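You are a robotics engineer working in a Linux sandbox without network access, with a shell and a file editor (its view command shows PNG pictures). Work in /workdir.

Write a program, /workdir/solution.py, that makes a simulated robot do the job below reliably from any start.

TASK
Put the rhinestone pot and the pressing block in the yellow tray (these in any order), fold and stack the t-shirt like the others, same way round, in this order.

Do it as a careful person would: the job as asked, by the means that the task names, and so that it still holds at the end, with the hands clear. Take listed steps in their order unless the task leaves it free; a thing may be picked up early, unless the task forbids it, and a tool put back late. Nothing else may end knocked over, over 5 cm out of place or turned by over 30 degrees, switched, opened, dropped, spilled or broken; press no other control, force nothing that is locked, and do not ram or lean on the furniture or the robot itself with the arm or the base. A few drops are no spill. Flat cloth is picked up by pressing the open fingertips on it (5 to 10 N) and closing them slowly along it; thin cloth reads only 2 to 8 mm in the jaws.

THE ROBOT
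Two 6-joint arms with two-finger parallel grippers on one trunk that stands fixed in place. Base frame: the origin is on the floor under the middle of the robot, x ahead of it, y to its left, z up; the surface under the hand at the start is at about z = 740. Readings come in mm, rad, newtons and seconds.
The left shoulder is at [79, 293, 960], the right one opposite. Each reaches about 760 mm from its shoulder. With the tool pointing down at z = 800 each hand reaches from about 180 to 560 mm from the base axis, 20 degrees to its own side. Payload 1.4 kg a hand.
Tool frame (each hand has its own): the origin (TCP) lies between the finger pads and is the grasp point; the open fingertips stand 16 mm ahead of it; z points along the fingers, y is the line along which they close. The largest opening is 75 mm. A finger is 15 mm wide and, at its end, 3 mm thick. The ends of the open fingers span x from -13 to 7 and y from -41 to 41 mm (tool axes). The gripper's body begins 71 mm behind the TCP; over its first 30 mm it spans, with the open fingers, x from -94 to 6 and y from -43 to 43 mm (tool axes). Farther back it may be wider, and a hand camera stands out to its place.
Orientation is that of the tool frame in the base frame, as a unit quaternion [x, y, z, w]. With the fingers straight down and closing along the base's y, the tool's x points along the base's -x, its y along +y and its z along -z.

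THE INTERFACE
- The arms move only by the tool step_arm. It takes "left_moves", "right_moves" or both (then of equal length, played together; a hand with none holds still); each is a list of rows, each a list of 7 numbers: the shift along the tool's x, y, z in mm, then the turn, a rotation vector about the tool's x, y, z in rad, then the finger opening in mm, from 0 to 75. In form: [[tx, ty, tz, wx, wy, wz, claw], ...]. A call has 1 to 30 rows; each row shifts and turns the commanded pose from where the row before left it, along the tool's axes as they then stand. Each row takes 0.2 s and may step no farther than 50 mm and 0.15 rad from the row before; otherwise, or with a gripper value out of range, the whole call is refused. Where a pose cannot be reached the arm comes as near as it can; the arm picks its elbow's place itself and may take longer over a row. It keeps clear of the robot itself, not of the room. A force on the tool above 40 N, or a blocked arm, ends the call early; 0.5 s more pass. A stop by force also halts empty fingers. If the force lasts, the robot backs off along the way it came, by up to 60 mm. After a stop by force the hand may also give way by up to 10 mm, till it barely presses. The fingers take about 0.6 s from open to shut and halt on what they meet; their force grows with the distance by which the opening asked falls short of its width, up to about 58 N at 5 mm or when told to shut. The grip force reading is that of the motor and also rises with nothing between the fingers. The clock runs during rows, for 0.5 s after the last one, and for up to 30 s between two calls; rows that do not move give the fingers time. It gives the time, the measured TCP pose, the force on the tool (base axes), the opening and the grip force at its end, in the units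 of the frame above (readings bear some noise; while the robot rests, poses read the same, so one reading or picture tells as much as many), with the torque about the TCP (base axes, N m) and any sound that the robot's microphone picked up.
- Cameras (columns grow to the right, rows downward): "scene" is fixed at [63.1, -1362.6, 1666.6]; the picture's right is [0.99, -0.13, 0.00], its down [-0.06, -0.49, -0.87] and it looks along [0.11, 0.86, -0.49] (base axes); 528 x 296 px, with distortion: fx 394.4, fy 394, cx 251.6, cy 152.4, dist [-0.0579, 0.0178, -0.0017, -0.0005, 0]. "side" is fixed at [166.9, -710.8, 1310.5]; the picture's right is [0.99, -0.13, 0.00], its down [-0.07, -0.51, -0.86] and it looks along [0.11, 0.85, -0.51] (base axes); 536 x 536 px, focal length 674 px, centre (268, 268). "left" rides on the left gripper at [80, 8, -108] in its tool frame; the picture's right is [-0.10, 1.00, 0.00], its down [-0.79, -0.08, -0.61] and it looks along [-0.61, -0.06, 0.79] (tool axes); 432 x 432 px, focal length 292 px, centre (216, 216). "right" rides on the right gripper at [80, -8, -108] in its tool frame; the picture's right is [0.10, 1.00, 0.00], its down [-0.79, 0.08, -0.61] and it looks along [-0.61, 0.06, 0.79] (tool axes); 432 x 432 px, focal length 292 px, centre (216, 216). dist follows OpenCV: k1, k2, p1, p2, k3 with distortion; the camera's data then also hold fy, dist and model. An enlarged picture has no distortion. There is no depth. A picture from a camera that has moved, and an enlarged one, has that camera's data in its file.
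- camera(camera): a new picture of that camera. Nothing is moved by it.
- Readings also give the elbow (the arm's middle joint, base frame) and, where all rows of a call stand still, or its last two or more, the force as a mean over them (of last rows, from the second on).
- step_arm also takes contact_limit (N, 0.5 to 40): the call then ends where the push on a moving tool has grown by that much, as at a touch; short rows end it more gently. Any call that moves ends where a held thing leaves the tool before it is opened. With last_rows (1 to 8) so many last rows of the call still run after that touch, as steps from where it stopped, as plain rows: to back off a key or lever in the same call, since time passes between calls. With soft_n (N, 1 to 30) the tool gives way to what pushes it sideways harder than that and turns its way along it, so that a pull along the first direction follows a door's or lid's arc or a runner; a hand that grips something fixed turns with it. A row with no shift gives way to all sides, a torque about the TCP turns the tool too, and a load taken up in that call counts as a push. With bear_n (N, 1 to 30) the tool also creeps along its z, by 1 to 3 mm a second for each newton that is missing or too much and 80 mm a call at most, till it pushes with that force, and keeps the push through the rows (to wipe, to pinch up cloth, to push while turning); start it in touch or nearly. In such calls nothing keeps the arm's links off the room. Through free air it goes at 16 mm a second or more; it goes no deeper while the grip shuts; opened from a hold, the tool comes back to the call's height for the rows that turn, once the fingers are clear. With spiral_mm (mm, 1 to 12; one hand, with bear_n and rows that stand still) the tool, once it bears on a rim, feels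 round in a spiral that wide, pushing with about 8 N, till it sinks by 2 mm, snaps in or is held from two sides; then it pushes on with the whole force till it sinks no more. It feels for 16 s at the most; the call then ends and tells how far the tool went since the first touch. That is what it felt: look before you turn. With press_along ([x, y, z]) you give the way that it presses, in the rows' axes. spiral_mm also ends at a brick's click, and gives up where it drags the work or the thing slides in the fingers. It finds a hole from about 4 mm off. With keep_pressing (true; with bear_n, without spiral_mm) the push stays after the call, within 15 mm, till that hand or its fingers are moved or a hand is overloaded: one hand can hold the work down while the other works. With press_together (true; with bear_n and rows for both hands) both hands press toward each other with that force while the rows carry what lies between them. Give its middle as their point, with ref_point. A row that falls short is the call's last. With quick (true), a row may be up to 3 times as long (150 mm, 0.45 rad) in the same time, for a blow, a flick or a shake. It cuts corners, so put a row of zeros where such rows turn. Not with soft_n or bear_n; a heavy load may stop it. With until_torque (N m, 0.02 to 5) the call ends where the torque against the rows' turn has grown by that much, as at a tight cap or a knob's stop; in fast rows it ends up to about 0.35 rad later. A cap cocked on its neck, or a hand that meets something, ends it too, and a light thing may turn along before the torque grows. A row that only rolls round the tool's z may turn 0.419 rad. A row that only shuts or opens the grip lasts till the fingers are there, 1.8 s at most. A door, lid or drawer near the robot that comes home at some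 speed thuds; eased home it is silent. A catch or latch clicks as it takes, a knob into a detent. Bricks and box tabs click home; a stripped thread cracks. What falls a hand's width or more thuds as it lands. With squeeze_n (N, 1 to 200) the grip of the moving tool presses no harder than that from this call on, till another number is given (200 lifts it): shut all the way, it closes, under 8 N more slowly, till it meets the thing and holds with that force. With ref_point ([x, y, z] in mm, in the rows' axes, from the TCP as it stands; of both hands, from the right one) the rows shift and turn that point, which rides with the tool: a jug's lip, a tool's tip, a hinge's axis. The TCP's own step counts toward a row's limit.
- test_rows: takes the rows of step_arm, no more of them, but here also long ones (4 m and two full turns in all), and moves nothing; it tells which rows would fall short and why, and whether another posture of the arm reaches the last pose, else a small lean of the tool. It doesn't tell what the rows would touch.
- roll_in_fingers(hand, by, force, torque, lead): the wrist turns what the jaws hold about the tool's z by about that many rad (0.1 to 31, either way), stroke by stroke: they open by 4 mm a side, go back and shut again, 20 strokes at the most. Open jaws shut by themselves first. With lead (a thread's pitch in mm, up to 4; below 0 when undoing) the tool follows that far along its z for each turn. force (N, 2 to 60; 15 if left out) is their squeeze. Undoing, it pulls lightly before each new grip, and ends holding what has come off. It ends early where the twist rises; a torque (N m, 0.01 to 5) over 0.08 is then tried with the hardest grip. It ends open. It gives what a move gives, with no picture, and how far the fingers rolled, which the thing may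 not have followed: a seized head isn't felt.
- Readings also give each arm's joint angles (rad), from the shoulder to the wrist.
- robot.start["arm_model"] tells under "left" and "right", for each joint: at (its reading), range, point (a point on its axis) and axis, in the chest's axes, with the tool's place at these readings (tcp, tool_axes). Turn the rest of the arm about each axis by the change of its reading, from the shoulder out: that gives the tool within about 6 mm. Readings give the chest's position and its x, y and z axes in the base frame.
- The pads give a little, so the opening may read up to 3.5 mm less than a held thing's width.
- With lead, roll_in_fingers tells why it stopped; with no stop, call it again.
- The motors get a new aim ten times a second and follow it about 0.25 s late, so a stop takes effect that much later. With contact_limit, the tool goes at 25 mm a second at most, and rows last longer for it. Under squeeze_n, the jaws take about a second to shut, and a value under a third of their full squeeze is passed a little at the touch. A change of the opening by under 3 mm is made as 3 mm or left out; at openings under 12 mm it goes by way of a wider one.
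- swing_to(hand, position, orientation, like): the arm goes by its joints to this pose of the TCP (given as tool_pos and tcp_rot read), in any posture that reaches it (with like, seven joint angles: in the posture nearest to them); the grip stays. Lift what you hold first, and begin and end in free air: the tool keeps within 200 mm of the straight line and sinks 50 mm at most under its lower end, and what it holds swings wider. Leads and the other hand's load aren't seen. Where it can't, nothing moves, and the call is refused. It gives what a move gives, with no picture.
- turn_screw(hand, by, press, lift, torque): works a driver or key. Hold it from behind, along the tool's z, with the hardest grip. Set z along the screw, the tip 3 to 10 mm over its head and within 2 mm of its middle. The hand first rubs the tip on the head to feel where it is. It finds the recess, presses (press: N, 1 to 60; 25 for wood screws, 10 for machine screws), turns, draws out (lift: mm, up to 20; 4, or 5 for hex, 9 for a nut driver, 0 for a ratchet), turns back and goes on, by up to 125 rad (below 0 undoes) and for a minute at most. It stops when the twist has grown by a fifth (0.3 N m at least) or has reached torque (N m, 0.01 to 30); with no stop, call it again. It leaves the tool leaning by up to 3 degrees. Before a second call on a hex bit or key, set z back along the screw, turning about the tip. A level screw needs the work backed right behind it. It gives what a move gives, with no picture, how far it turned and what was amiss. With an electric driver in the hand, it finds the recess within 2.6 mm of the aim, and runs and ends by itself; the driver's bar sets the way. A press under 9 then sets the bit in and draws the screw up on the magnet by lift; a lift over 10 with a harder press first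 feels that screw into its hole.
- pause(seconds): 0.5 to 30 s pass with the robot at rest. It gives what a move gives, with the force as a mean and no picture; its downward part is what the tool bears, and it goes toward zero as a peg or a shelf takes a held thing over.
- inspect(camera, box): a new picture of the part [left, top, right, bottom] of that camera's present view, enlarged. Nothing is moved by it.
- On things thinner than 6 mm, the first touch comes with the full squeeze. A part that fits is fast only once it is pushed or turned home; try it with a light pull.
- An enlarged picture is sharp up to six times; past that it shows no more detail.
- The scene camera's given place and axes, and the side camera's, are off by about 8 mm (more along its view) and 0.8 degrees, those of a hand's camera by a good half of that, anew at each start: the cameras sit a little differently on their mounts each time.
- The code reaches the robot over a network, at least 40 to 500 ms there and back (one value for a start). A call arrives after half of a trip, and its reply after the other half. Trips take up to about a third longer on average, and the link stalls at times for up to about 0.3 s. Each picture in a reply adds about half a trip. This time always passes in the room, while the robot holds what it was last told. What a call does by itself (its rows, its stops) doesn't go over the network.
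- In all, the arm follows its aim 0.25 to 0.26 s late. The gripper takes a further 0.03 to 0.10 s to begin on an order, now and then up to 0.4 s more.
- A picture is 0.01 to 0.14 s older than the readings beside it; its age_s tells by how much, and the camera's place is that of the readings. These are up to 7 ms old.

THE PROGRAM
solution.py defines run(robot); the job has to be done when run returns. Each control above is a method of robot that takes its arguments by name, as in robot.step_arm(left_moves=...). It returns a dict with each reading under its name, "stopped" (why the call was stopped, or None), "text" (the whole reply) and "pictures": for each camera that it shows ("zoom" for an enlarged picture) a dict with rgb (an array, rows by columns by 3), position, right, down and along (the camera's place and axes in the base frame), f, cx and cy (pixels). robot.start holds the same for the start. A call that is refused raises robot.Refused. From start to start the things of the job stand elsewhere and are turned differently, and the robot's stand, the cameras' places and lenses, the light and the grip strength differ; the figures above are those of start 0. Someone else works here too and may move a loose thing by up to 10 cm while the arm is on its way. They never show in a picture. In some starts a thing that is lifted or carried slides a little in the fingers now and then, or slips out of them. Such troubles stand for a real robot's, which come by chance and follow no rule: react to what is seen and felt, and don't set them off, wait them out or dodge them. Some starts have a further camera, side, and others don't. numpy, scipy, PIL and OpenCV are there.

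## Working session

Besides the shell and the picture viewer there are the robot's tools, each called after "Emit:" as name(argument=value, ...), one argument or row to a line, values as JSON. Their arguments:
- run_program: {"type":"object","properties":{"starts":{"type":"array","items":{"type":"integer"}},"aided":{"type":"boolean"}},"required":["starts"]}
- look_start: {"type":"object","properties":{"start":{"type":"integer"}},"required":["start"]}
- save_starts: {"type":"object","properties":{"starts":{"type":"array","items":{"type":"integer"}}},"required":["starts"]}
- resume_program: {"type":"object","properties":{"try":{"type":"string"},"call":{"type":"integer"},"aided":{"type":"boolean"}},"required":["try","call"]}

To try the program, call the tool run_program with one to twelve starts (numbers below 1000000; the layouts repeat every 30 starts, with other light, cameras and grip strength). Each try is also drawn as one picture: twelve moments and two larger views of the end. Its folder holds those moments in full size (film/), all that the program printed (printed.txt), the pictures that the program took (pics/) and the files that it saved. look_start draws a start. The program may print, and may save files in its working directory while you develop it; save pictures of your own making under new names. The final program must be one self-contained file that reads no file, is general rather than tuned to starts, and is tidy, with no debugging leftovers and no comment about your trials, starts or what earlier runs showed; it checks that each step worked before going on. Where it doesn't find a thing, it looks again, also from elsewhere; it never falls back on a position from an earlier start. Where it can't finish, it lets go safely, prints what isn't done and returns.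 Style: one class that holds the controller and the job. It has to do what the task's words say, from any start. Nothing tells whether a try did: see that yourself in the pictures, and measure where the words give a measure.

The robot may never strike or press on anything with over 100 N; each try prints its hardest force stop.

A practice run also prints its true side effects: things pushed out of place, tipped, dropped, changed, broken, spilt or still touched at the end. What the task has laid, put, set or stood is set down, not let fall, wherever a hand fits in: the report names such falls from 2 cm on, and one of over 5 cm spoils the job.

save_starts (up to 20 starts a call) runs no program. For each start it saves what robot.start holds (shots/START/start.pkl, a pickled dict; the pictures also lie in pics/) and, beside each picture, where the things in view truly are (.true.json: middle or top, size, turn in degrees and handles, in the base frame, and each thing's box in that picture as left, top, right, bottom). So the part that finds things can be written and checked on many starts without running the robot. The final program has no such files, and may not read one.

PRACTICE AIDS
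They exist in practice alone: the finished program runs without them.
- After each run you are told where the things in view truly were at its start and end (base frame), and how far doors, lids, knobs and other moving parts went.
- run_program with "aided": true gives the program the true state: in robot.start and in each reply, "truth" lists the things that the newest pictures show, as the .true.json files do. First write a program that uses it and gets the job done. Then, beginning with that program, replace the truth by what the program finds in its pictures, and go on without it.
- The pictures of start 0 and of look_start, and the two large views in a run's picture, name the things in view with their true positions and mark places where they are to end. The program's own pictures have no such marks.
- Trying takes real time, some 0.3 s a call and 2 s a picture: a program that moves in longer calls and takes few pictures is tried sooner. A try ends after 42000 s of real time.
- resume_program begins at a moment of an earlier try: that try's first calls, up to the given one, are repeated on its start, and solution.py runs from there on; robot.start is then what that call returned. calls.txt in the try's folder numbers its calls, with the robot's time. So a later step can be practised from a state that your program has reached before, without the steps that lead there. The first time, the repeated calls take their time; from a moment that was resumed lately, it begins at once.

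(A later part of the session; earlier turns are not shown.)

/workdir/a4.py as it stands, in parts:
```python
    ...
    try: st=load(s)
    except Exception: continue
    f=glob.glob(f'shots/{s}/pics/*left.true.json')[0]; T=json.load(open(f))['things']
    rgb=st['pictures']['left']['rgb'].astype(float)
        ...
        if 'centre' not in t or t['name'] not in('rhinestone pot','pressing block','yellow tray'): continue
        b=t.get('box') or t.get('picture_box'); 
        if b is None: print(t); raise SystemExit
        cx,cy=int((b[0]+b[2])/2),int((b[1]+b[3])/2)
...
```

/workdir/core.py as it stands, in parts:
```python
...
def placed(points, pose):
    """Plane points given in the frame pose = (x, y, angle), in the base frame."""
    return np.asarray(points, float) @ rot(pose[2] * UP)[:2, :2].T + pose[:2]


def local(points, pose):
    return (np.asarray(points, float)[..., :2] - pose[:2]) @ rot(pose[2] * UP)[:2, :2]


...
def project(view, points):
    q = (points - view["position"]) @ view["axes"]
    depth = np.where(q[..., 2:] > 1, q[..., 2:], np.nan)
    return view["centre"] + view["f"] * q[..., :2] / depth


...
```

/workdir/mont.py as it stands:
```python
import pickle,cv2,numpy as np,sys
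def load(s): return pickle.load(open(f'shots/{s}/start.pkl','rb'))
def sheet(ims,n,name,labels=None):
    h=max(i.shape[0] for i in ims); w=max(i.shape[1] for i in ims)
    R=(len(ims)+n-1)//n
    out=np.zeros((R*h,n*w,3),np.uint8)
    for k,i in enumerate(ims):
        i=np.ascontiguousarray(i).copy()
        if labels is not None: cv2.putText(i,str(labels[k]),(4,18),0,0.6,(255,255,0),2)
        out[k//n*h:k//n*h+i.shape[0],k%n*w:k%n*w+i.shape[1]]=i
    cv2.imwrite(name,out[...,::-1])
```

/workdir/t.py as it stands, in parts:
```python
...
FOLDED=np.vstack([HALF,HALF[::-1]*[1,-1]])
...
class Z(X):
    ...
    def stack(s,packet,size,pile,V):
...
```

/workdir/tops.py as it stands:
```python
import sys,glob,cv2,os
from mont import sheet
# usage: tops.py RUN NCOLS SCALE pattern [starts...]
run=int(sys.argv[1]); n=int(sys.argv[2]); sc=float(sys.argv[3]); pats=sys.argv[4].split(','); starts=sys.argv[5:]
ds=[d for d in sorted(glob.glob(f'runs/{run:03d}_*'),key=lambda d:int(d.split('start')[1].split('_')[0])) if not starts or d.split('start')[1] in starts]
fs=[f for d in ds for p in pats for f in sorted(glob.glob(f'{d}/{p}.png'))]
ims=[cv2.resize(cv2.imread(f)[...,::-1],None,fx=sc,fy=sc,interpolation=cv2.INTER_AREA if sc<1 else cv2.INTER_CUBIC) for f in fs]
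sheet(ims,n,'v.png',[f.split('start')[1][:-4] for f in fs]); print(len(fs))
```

View /workdir/v.png

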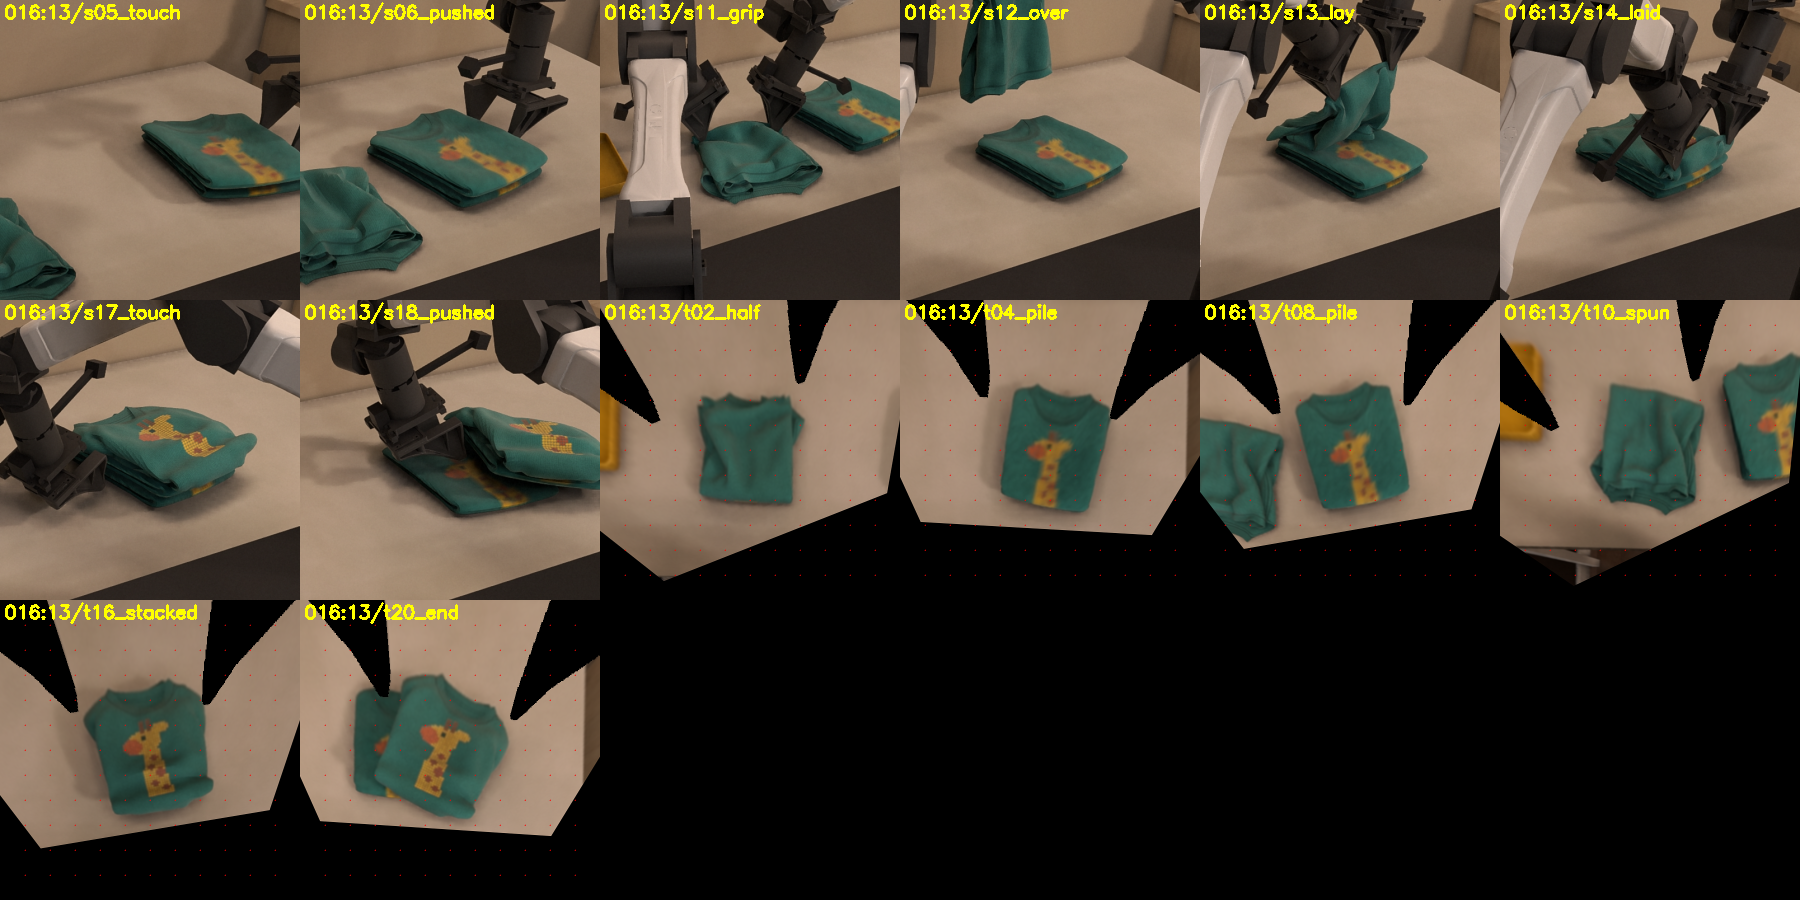

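```bash
cd /workdir && python3 -c "
import json,glob;d=json.load(open(glob.glob('shots/0/pics/*left.true.json')[0]));print({k:(v if k!='things' else '') for k,v in d.items()})"; python3 - <<'E'
s=open('/workdir/a4.py').read()
s=s.replace("T=json.load(open(f))['things']","J=json.load(open(f)); T=J['things']; B=next(v for k,v in J.items() if 'box' in k); B=B if isinstance(B,dict) else {x['name']:x['box'] for x in B}")
s=s.replace("b=t.get('box') or t.get('picture_box'); ","b=B.get(t['name'])").replace("print(t); raise SystemExit","continue")
open('/workdir/a4.py','w').write(s)
E
python3 a4.py
```

```text
{'time_s': 0.0, 'things': ''}Traceback (most recent call last):
  File "/workdir/a4.py", line 8, in <module>
    f=glob.glob(f'shots/{s}/pics/*left.true.json')[0]; J=json.load(open(f)); T=J['things']; B=next(v for k,v in J.items() if 'box' in k); B=B if isinstance(B,dict) else {x['name']:x['box'] for x in B}
                                                                                              ~~~~^^^^^^^^^^^^^^^^^^^^^^^^^^^^^^^^^^^^^^
StopIteration
```

```bash
cd /workdir && python3 - <<'E'
s=open('/workdir/a4.py').read()
s=s.replace("; B=next(v for k,v in J.items() if 'box' in k); B=B if isinstance(B,dict) else {x['name']:x['box'] for x in B}","")
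s=s.replace("b=B.get(t['name'])","b=next((v for k,v in t.items() if 'box' in k),None)")
open('/workdir/a4.py','w').write(s)
E
python3 a4.py
```

```text
pressing block 39 [[0.57 0.71 0.92 1.   1.05]
 [0.68 0.71 0.74 0.77 0.79]
 [0.35 0.41 0.5  0.59 0.62]]
white 40 [[ 99.  131.8 147.5 175.1 189. ]
 [ 86.  110.9 126.5 153.4 166. ]
 [ 69.   92.  104.  130.  140. ]]
rhinestone pot 34 [[0.19 0.23 0.29 0.52 0.86]
 [0.55 0.77 0.9  0.95 0.97]
 [0.   0.28 0.76 0.91 0.92]]
yellow tray 1 [[1.23 1.23 1.23 1.23 1.23]
 [0.79 0.79 0.79 0.79 0.79]
 [0.2  0.2  0.2  0.2  0.2 ]]
```

View /workdir/v.png

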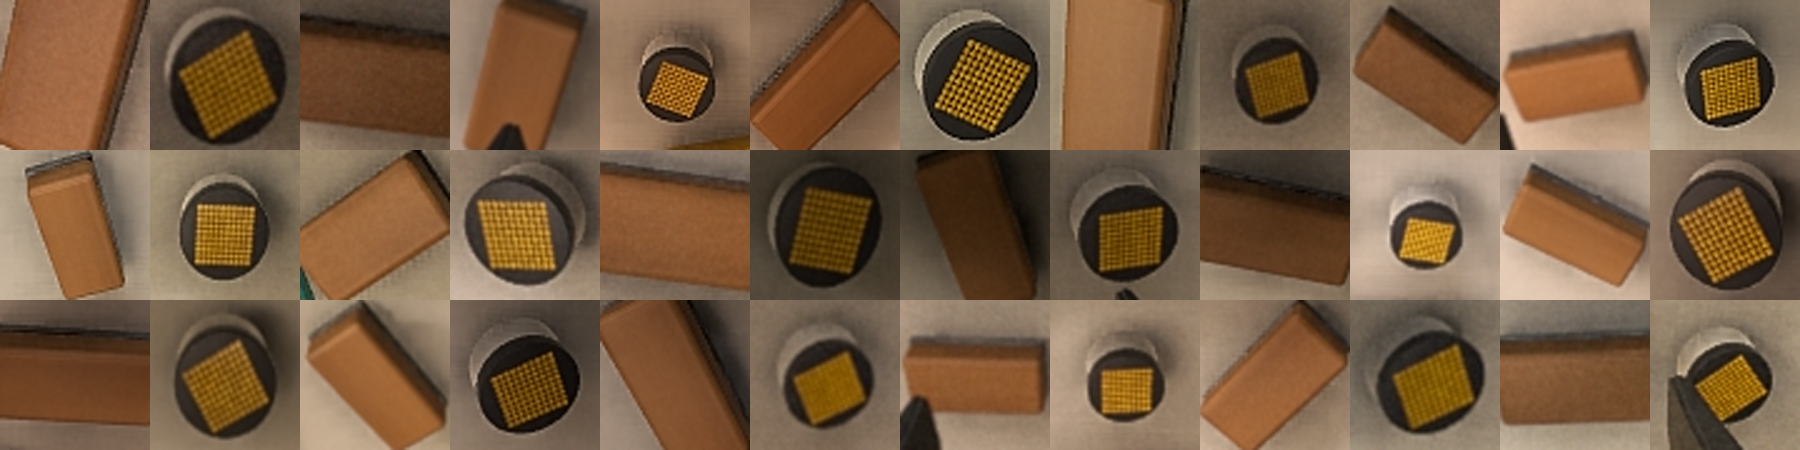

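```bash
cd /workdir && cat > a5.py <<'E'
import pickle,numpy as np,cv2
G={}; exec(open('core.py').read(),G); globals().update(G)
HALF=np.array([(-112,84),(-40,91),(95,92),(103,66),(113,54),(103,35),(98,15)]); FOLDED=np.vstack([HALF,HALF[::-1]*[1,-1]])
ims=[]
for f,pose,z in (('v07_right',[491,-248,rad(14)],772),('v15_right',[491,-248,rad(14)],795),('v09_right',[440,0,rad(169)],752),('v01_right',[497,-45,rad(-3)],752)):
    v=pickle.load(open(f'runs/016_start13/{f}.pkl','rb')); pose=np.array(pose)
    A,B=np.meshgrid(np.arange(160,-160,-.7),np.arange(150,-150,-.7),indexing='ij')
    W=placed(np.stack([A,B],-1),pose); px=project(v,np.concatenate([W,W[...,:1]*0+z],-1)).astype(np.float32)
    im=cv2.remap(v['rgb'],px,None,cv2.INTER_CUBIC).clip(0,255).astype(np.uint8)
    cv2.polylines(im,[(([150,160]-FOLDED[:,::-1])/.7).round().astype(np.int32)],True,(255,0,0)); ims.append(im); print(local(v['position'],pose).round(),v['position'][2])
cv2.imwrite('v.png',np.hstack(ims)[...,::-1])
E
python3 a5.py
```

```text
[-211.   40.] 1131.2847810037142
[-218.   37.] 1132.8379869247865
[255. 153.] 1131.3017593760485
[-283. -100.] 1133.2550116849918
```

View /workdir/v.png

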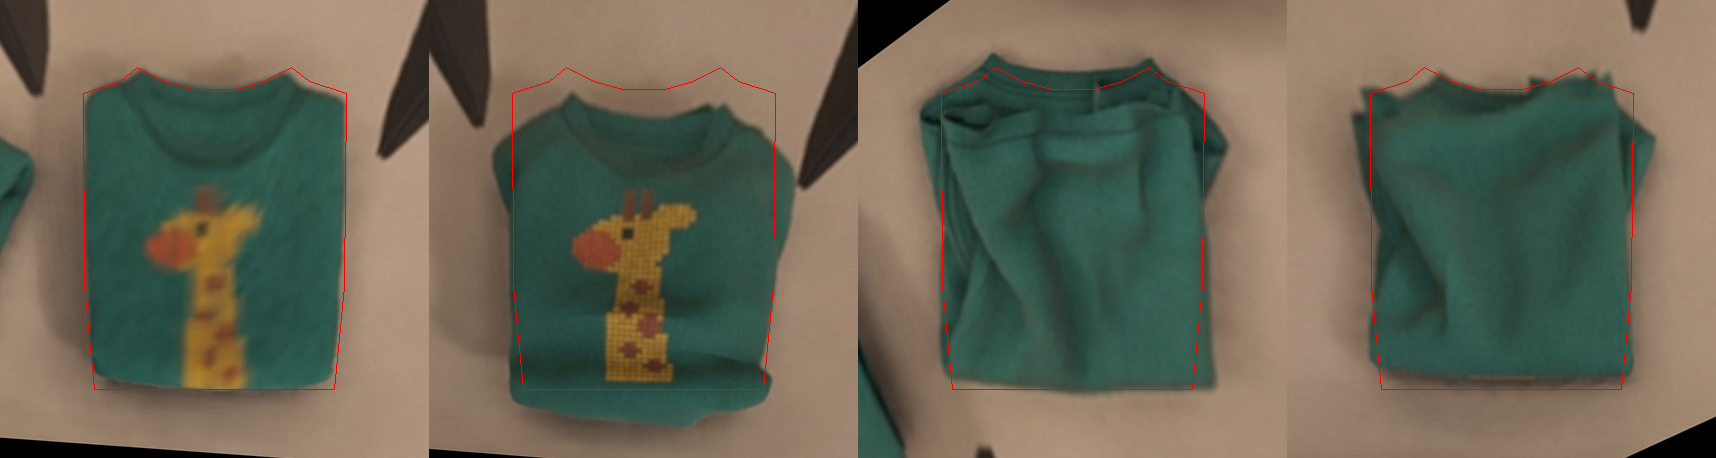

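```bash
cd /workdir && for s in 0 3 4 6 7 13 16 25 26 1 10 19; do echo "== $s"; grep -E "^  mat|^seen|^expected|^left" runs/011_start$s/log.txt | head -5 | sed 's/array//g; s/np.float64//g; s/\.,/,/g; s/\.\]/]/g' | tr '\n' ' ' | sed "s/'left'/L/g; s/'right'/R/g; s/  */ /g" | cut -c1-420; echo; done; python3 tops.py 11 8 0.375 't*one,t*two' 0 3 4 6 7 13 16 25 26 1 10 19
```

```text
== 0
 mat {L: ([317, 221]), R: ([ 50, 138])} now {L: ([319, 239]), R: ([ 50, 156])} expected [ 2.0807e+02 -2.2010e+01 1.0000e-02] seen [192.3 -18.98 0. ] left [84. 88] mat {L: ([ 68, -139]), R: ([ 317, -223])} now {R: ([ 319, -240]), L: ([ 69, -156])} left [88. 78] right [ -95. -105] hem [-4. -2] 

== 3
 mat {L: ([318, 224]), R: ([ 50, 138])} now {L: ([320, 242]), R: ([ 49, 155])} expected [2.094e+02 3.830e+00 4.000e-02] seen [ 2.0072e+02 -3.2200e+00 6.0000e-02] left [96. 89] mat {L: ([ 54, -133]), R: ([ 317, -223])} now {R: ([ 321, -240]), L: ([ 54, -148])} left [114. 87] right [-90. -97] hem [-1. 4] 

== 4
 mat {L: ([318, 224]), R: ([ 53, 137])} now {L: ([320, 241]), R: ([ 51, 153])} expected [207.12 -3.16 0. ] seen [ 2.028e+02 -1.127e+01 3.000e-02] left [93. 90] mat {L: ([ 58, -142]), R: ([ 319, -224])} now {R: ([ 321, -240]), L: ([ 58, -159])} left [112. 90] right [ -82. -107] hem [-6. -4] 

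== 6
 mat {L: ([321, 222]), R: ([ 33, 136])} now {L: ([322, 238]), R: ([ 32, 152])} expected [ 3.1255e+02 -2.2000e+01 1.0000e-02] seen [ 3.063e+02 -3.293e+01 2.000e-02] left [99. 91] mat {L: ([ 37, -144]), R: ([ 324, -221])} now {R: ([ 325, -239]), L: ([ 37, -160])} left [108. 83] right [-93. -94] hem [3. 5] 

== 7
 mat {L: ([322, 220]), R: ([ 32, 136])} now {L: ([323, 237]), R: ([ 31, 150])} expected [ 3.1373e+02 -2.2000e+01 -1.0000e-02] seen [ 3.0435e+02 -2.2190e+01 -2.0000e-02] left [92. 90] mat {L: ([ 37, -142]), R: ([ 317, -225])} now {R: ([ 318, -242]), L: ([ 37, -158])} left [102. 81] right [-101. -95] hem [-6. -4] 

== 13
 mat {L: ([318, 224]), R: ([ 34, 136])} now {L: ([321, 241]), R: ([ 33, 151])} expected [ 2.5828e+02 -2.2000e+01 -1.0000e-02] seen [ 2.4728e+02 -2.7600e+01 -1.0000e-02] left [95. 96] mat {L: ([ 27, -140]), R: ([ 316, -223])} now {R: ([ 319, -241]), L: ([ 32, -158])} left [105. 84] right [-87. -91] hem [-6. 0] 

== 16
 mat {L: ([324, 221]), R: ([ 34, 138])} now {L: ([326, 238]), R: ([ 34, 152])} expected [ 3.2001e+02 -2.2000e+01 -1.0000e-02] seen [ 3.0097e+02 -2.7230e+01 5.0000e-02] left [92. 86] mat {L: ([ 40, -141]), R: ([ 322, -224])} now {R: ([ 323, -241]), L: ([ 39, -159])} left [114. 68] right [ -86. -107] hem [ 1. 15] 

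== 25
 mat {L: ([323, 220]), R: ([ 30, 136])} now {L: ([325, 238]), R: ([ 29, 151])} expected [ 3.0659e+02 -2.2010e+01 -1.0000e-02] seen [ 2.965e+02 -1.061e+01 -3.000e-02] left [82. 95] mat {L: ([ 34, -137]), R: ([ 316, -222])} now {R: ([ 317, -240]), L: ([ 36, -154])} left [99. 78] right [ -88. -103] hem [3. 7] 

== 26
 mat {L: ([318, 223]), R: ([ 32, 135])} now {L: ([320, 240]), R: ([ 31, 152])} expected [ 2.6201e+02 -5.9400e+00 1.0000e-02] seen [ 2.5657e+02 -1.3570e+01 5.0000e-02] left [90. 92] mat {L: ([ 35, -143]), R: ([ 317, -224])} now {R: ([ 319, -241]), L: ([ 34, -158])} left [112. 84] right [-94. -90] hem [-5. 2] 

== 1
 mat {L: ([320, 225]), R: ([ 35, 135])} now {L: ([321, 241]), R: ([ 33, 148])} expected [ 2.5826e+02 -2.2000e+01 -2.0000e-02] seen [244.18 -28.45 -0. ] left [89. 94] mat {L: ([ 29, -144]), R: ([ 318, -224])} now {R: ([ 320, -241]), L: ([ 32, -157])} left [95. 95] right [-117. -89] hem [8. 5] 

== 10
 mat {L: ([320, 224]), R: ([ 43, 137])} now {L: ([322, 241]), R: ([ 41, 155])} expected [219.17 -22. 0. ] seen [ 2.0567e+02 -1.6900e+01 -2.0000e-02] left [88. 92] mat {L: ([ 52, -143]), R: ([ 320, -222])} now {R: ([ 323, -239]), L: ([ 55, -160])} left [94. 94] right [-111. -86] hem [2. 3] 

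== 19
 mat {L: ([317, 225]), R: ([ 58, 137])} now {L: ([318, 243]), R: ([ 56, 154])} expected [ 2.0165e+02 -2.2010e+01 2.0000e-02] seen [ 1.9366e+02 -3.4290e+01 5.0000e-02] left [94. 96] mat {L: ([ 46, -114]), R: ([ 320, -222])} now {R: ([ 319, -240]), L: ([ 52, -134])} left [126. 77] right [-91. -99] hem [-5. -0] 

24
```

View /workdir/v.png

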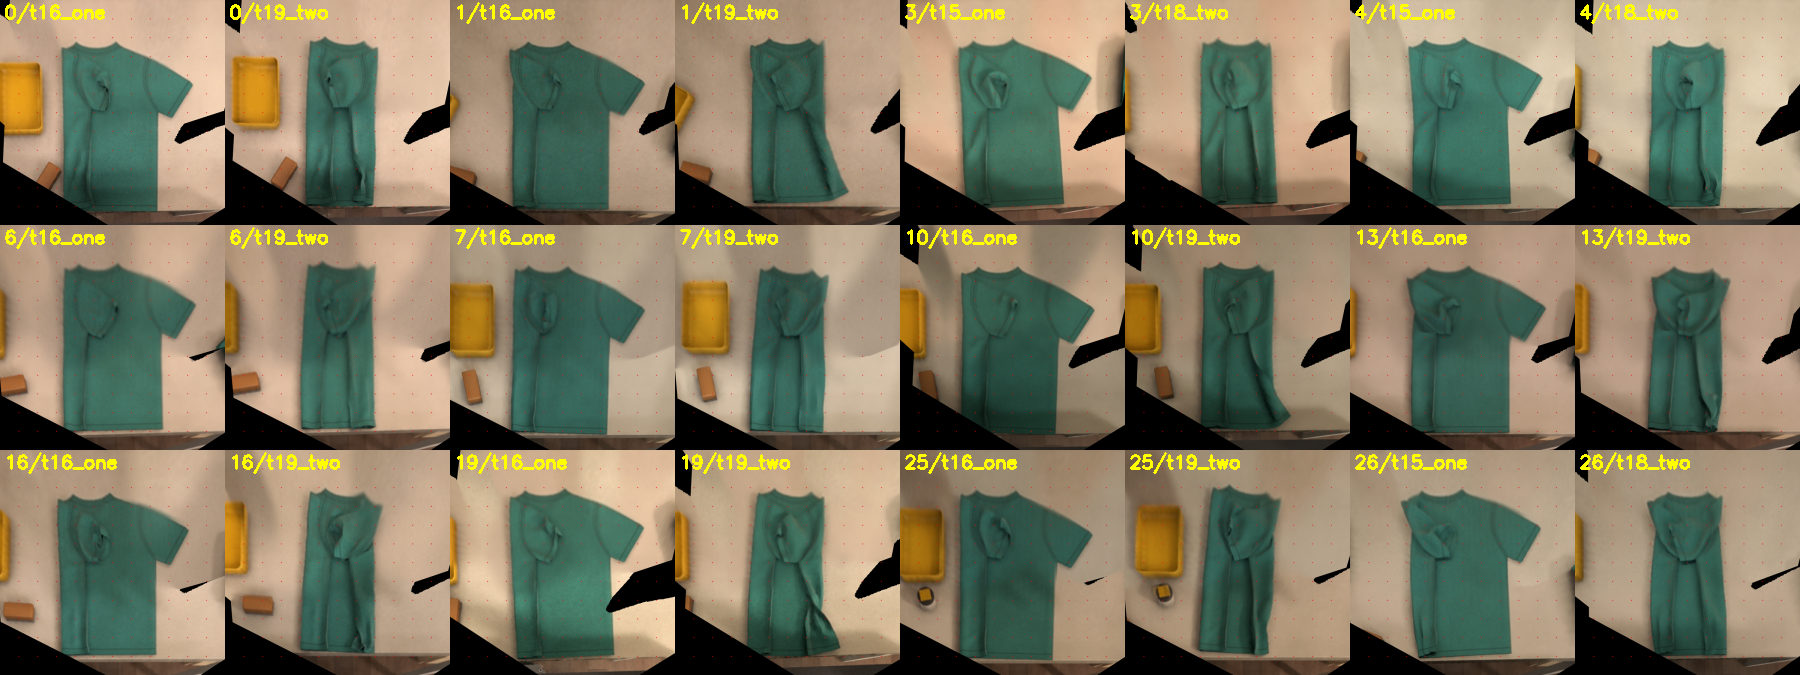

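```bash
cd /workdir && python3 - <<'E'
import cv2,glob,numpy as np
from mont import sheet
ims=[];labs=[]
for s in (13,26,1,6,7,0):
    f=glob.glob(f'runs/011_start{s}/t*_one.png')[0]; ims.append(cv2.imread(f)[70:370,130:430,::-1].copy()); labs.append(str(s))
for s in (13,26,1,6,7,0):
    f=glob.glob(f'runs/011_start{s}/t*_two.png')[0]; ims.append(cv2.imread(f)[70:370,150:450,::-1].copy()); labs.append(str(s))
sheet(ims,6,'v.png',labs)
E
for s in 13 26 6 7; do echo $s; grep -E " (pinch|side) l " runs/011_start$s/log.txt | sed -n '4,10p' | cut -d']' -f2- | cut -c1-100; done
```

```text
13
 pinch l p[580 169 745] err[-4 -1 -1] ypr[ 0 24  0] F[-0.7  0.4  7.8] w1.5 g59.8 
 side l p[587  81 893] err[10 -6 14] ypr[-1 28 -2] F[-3.4  1.1  0.1] w1.5 g59.9 
 side l p[573 153 867] err[ -4   2 -11] ypr[ 0 23  0] F[ 2.4 -0.4 -0.2] w1.5 g60.5 
 side l p[575  94 849] err[-2  0  1] ypr[-1 25 -1] F[-3.2  0.9 -1.5] w1.5 g59.7 
 side l p[581 -57 765] err[ 5 -0 12] ypr[-2 32 -6] F[0.3 0.2 1.1] w1.5 g60.3 
 side l p[580 -57 759] err[ 4 -1  6] ypr[-2 32 -6] F[ 0.2 -0.4  0.6] w29.5 g0.1 
 side l p[559 -56 836] err[ 7 -3 -1] ypr[-4 30 -8] F[-0.6  0.6 -0.2] w29.5 g0.0 
26
 pinch l p[580 220 746] err[-5 -2 -0] ypr[ 1 24  0] F[-0.7  0.4  7.9] w1.6 g59.9 
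 side l p[579 201 790] err[ 0 -2 -6] ypr[ 0 25  0] F[-0.5 -0.5  0.4] w1.6 g59.8 
 side l p[580 -34 757] err[-0  1  4] ypr[ 0 30 -3] F[-1.4  0.6  0.2] w1.6 g60.1 
 side l p[583 -38 758] err[ 3 -3  5] ypr[ 0 31 -4] F[0.3 0  0.2] w29.4 g0.1 
 side l p[563 -34 834] err[ 5 -2 -3] ypr[-2 28 -5] F[-0.1  0.3 -0.8] w29.4 g0.1 
 side l p[262 352 945] err[ 2  2 -0] ypr[1 0 0] F[ 0.9 -0.2  0.5] w75.0 g0.1 
 pinch l p[ 298 -170  804] err[-1 -2  3] ypr[ 3  6 -2] F[-1   1.6  0.5] w40.0 g0.0 
6
 pinch l p[633 174 746] err[-3 -4  0] ypr[ 1 25  0] F[ 0.1 -0.1  7.9] w1.6 g51.2 
 side l p[631  92 868] err[-2 -2 -9] ypr[-1 31 -3] F[0  0.6 0.8] w1.6 g51.0 
 side l p[632 154 872] err[-0 -0 -6] ypr[ 0 28 -1] F[ 1.3  0.2 -0.4] w1.6 g51.0 
 side l p[625  99 845] err[-7  1 -3] ypr[ 0 28 -2] F[-1.9  0.9 -0.2] w1.6 g50.7 
 side l p[636 -50 766] err[ 3 -1 13] ypr[ -4  40 -16] F[0.1 0.4 0.7] w1.6 g51.2 
 side l p[638 -53 763] err[ 5 -4 10] ypr[ -5  40 -17] F[-2.5  1.3 -0.3] w29.5 g0.0 
 side l p[601 -40 825] err[-4  0 -7] ypr[ -4  38 -15] F[ 3  -1.2  0.4] w29.5 g0.1 
7
 pinch l p[638  63 743] err[-2 -5 -4] ypr[-1 31 -1] F[-1.4  0.3  4.5] w2.1 g51.0 
 side l p[632 -16 862] err[ -3   1 -14] ypr[-4 41 -8] F[-0.9 -0.6 -1.4] w2.1 g51.1 
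 side l p[637 149 867] err[ 0  0 -9] ypr[-1 30 -1] F[-1.2  0.1 -1.1] w2.1 g51.2 
 side l p[633  93 850] err[-4 -0  4] ypr[-2 32 -2] F[-0.3 -0.2  0.8] w2.1 g50.7 
 side l p[637 -53 762] err[ 2 -1  8] ypr[ -6  41 -15] F[ 0.3 -0.8  0.5] w2.1 g51.2 
 side l p[638 -54 760] err[ 3 -2  7] ypr[ -6  41 -16] F[0.6 0.1 0.5] w30.1 g0.1 
 side l p[603 -40 823] err[-3  2 -9] ypr[ -6  39 -14] F[ 2.7 -1.5  0 ] w30.1 g0.1 
```

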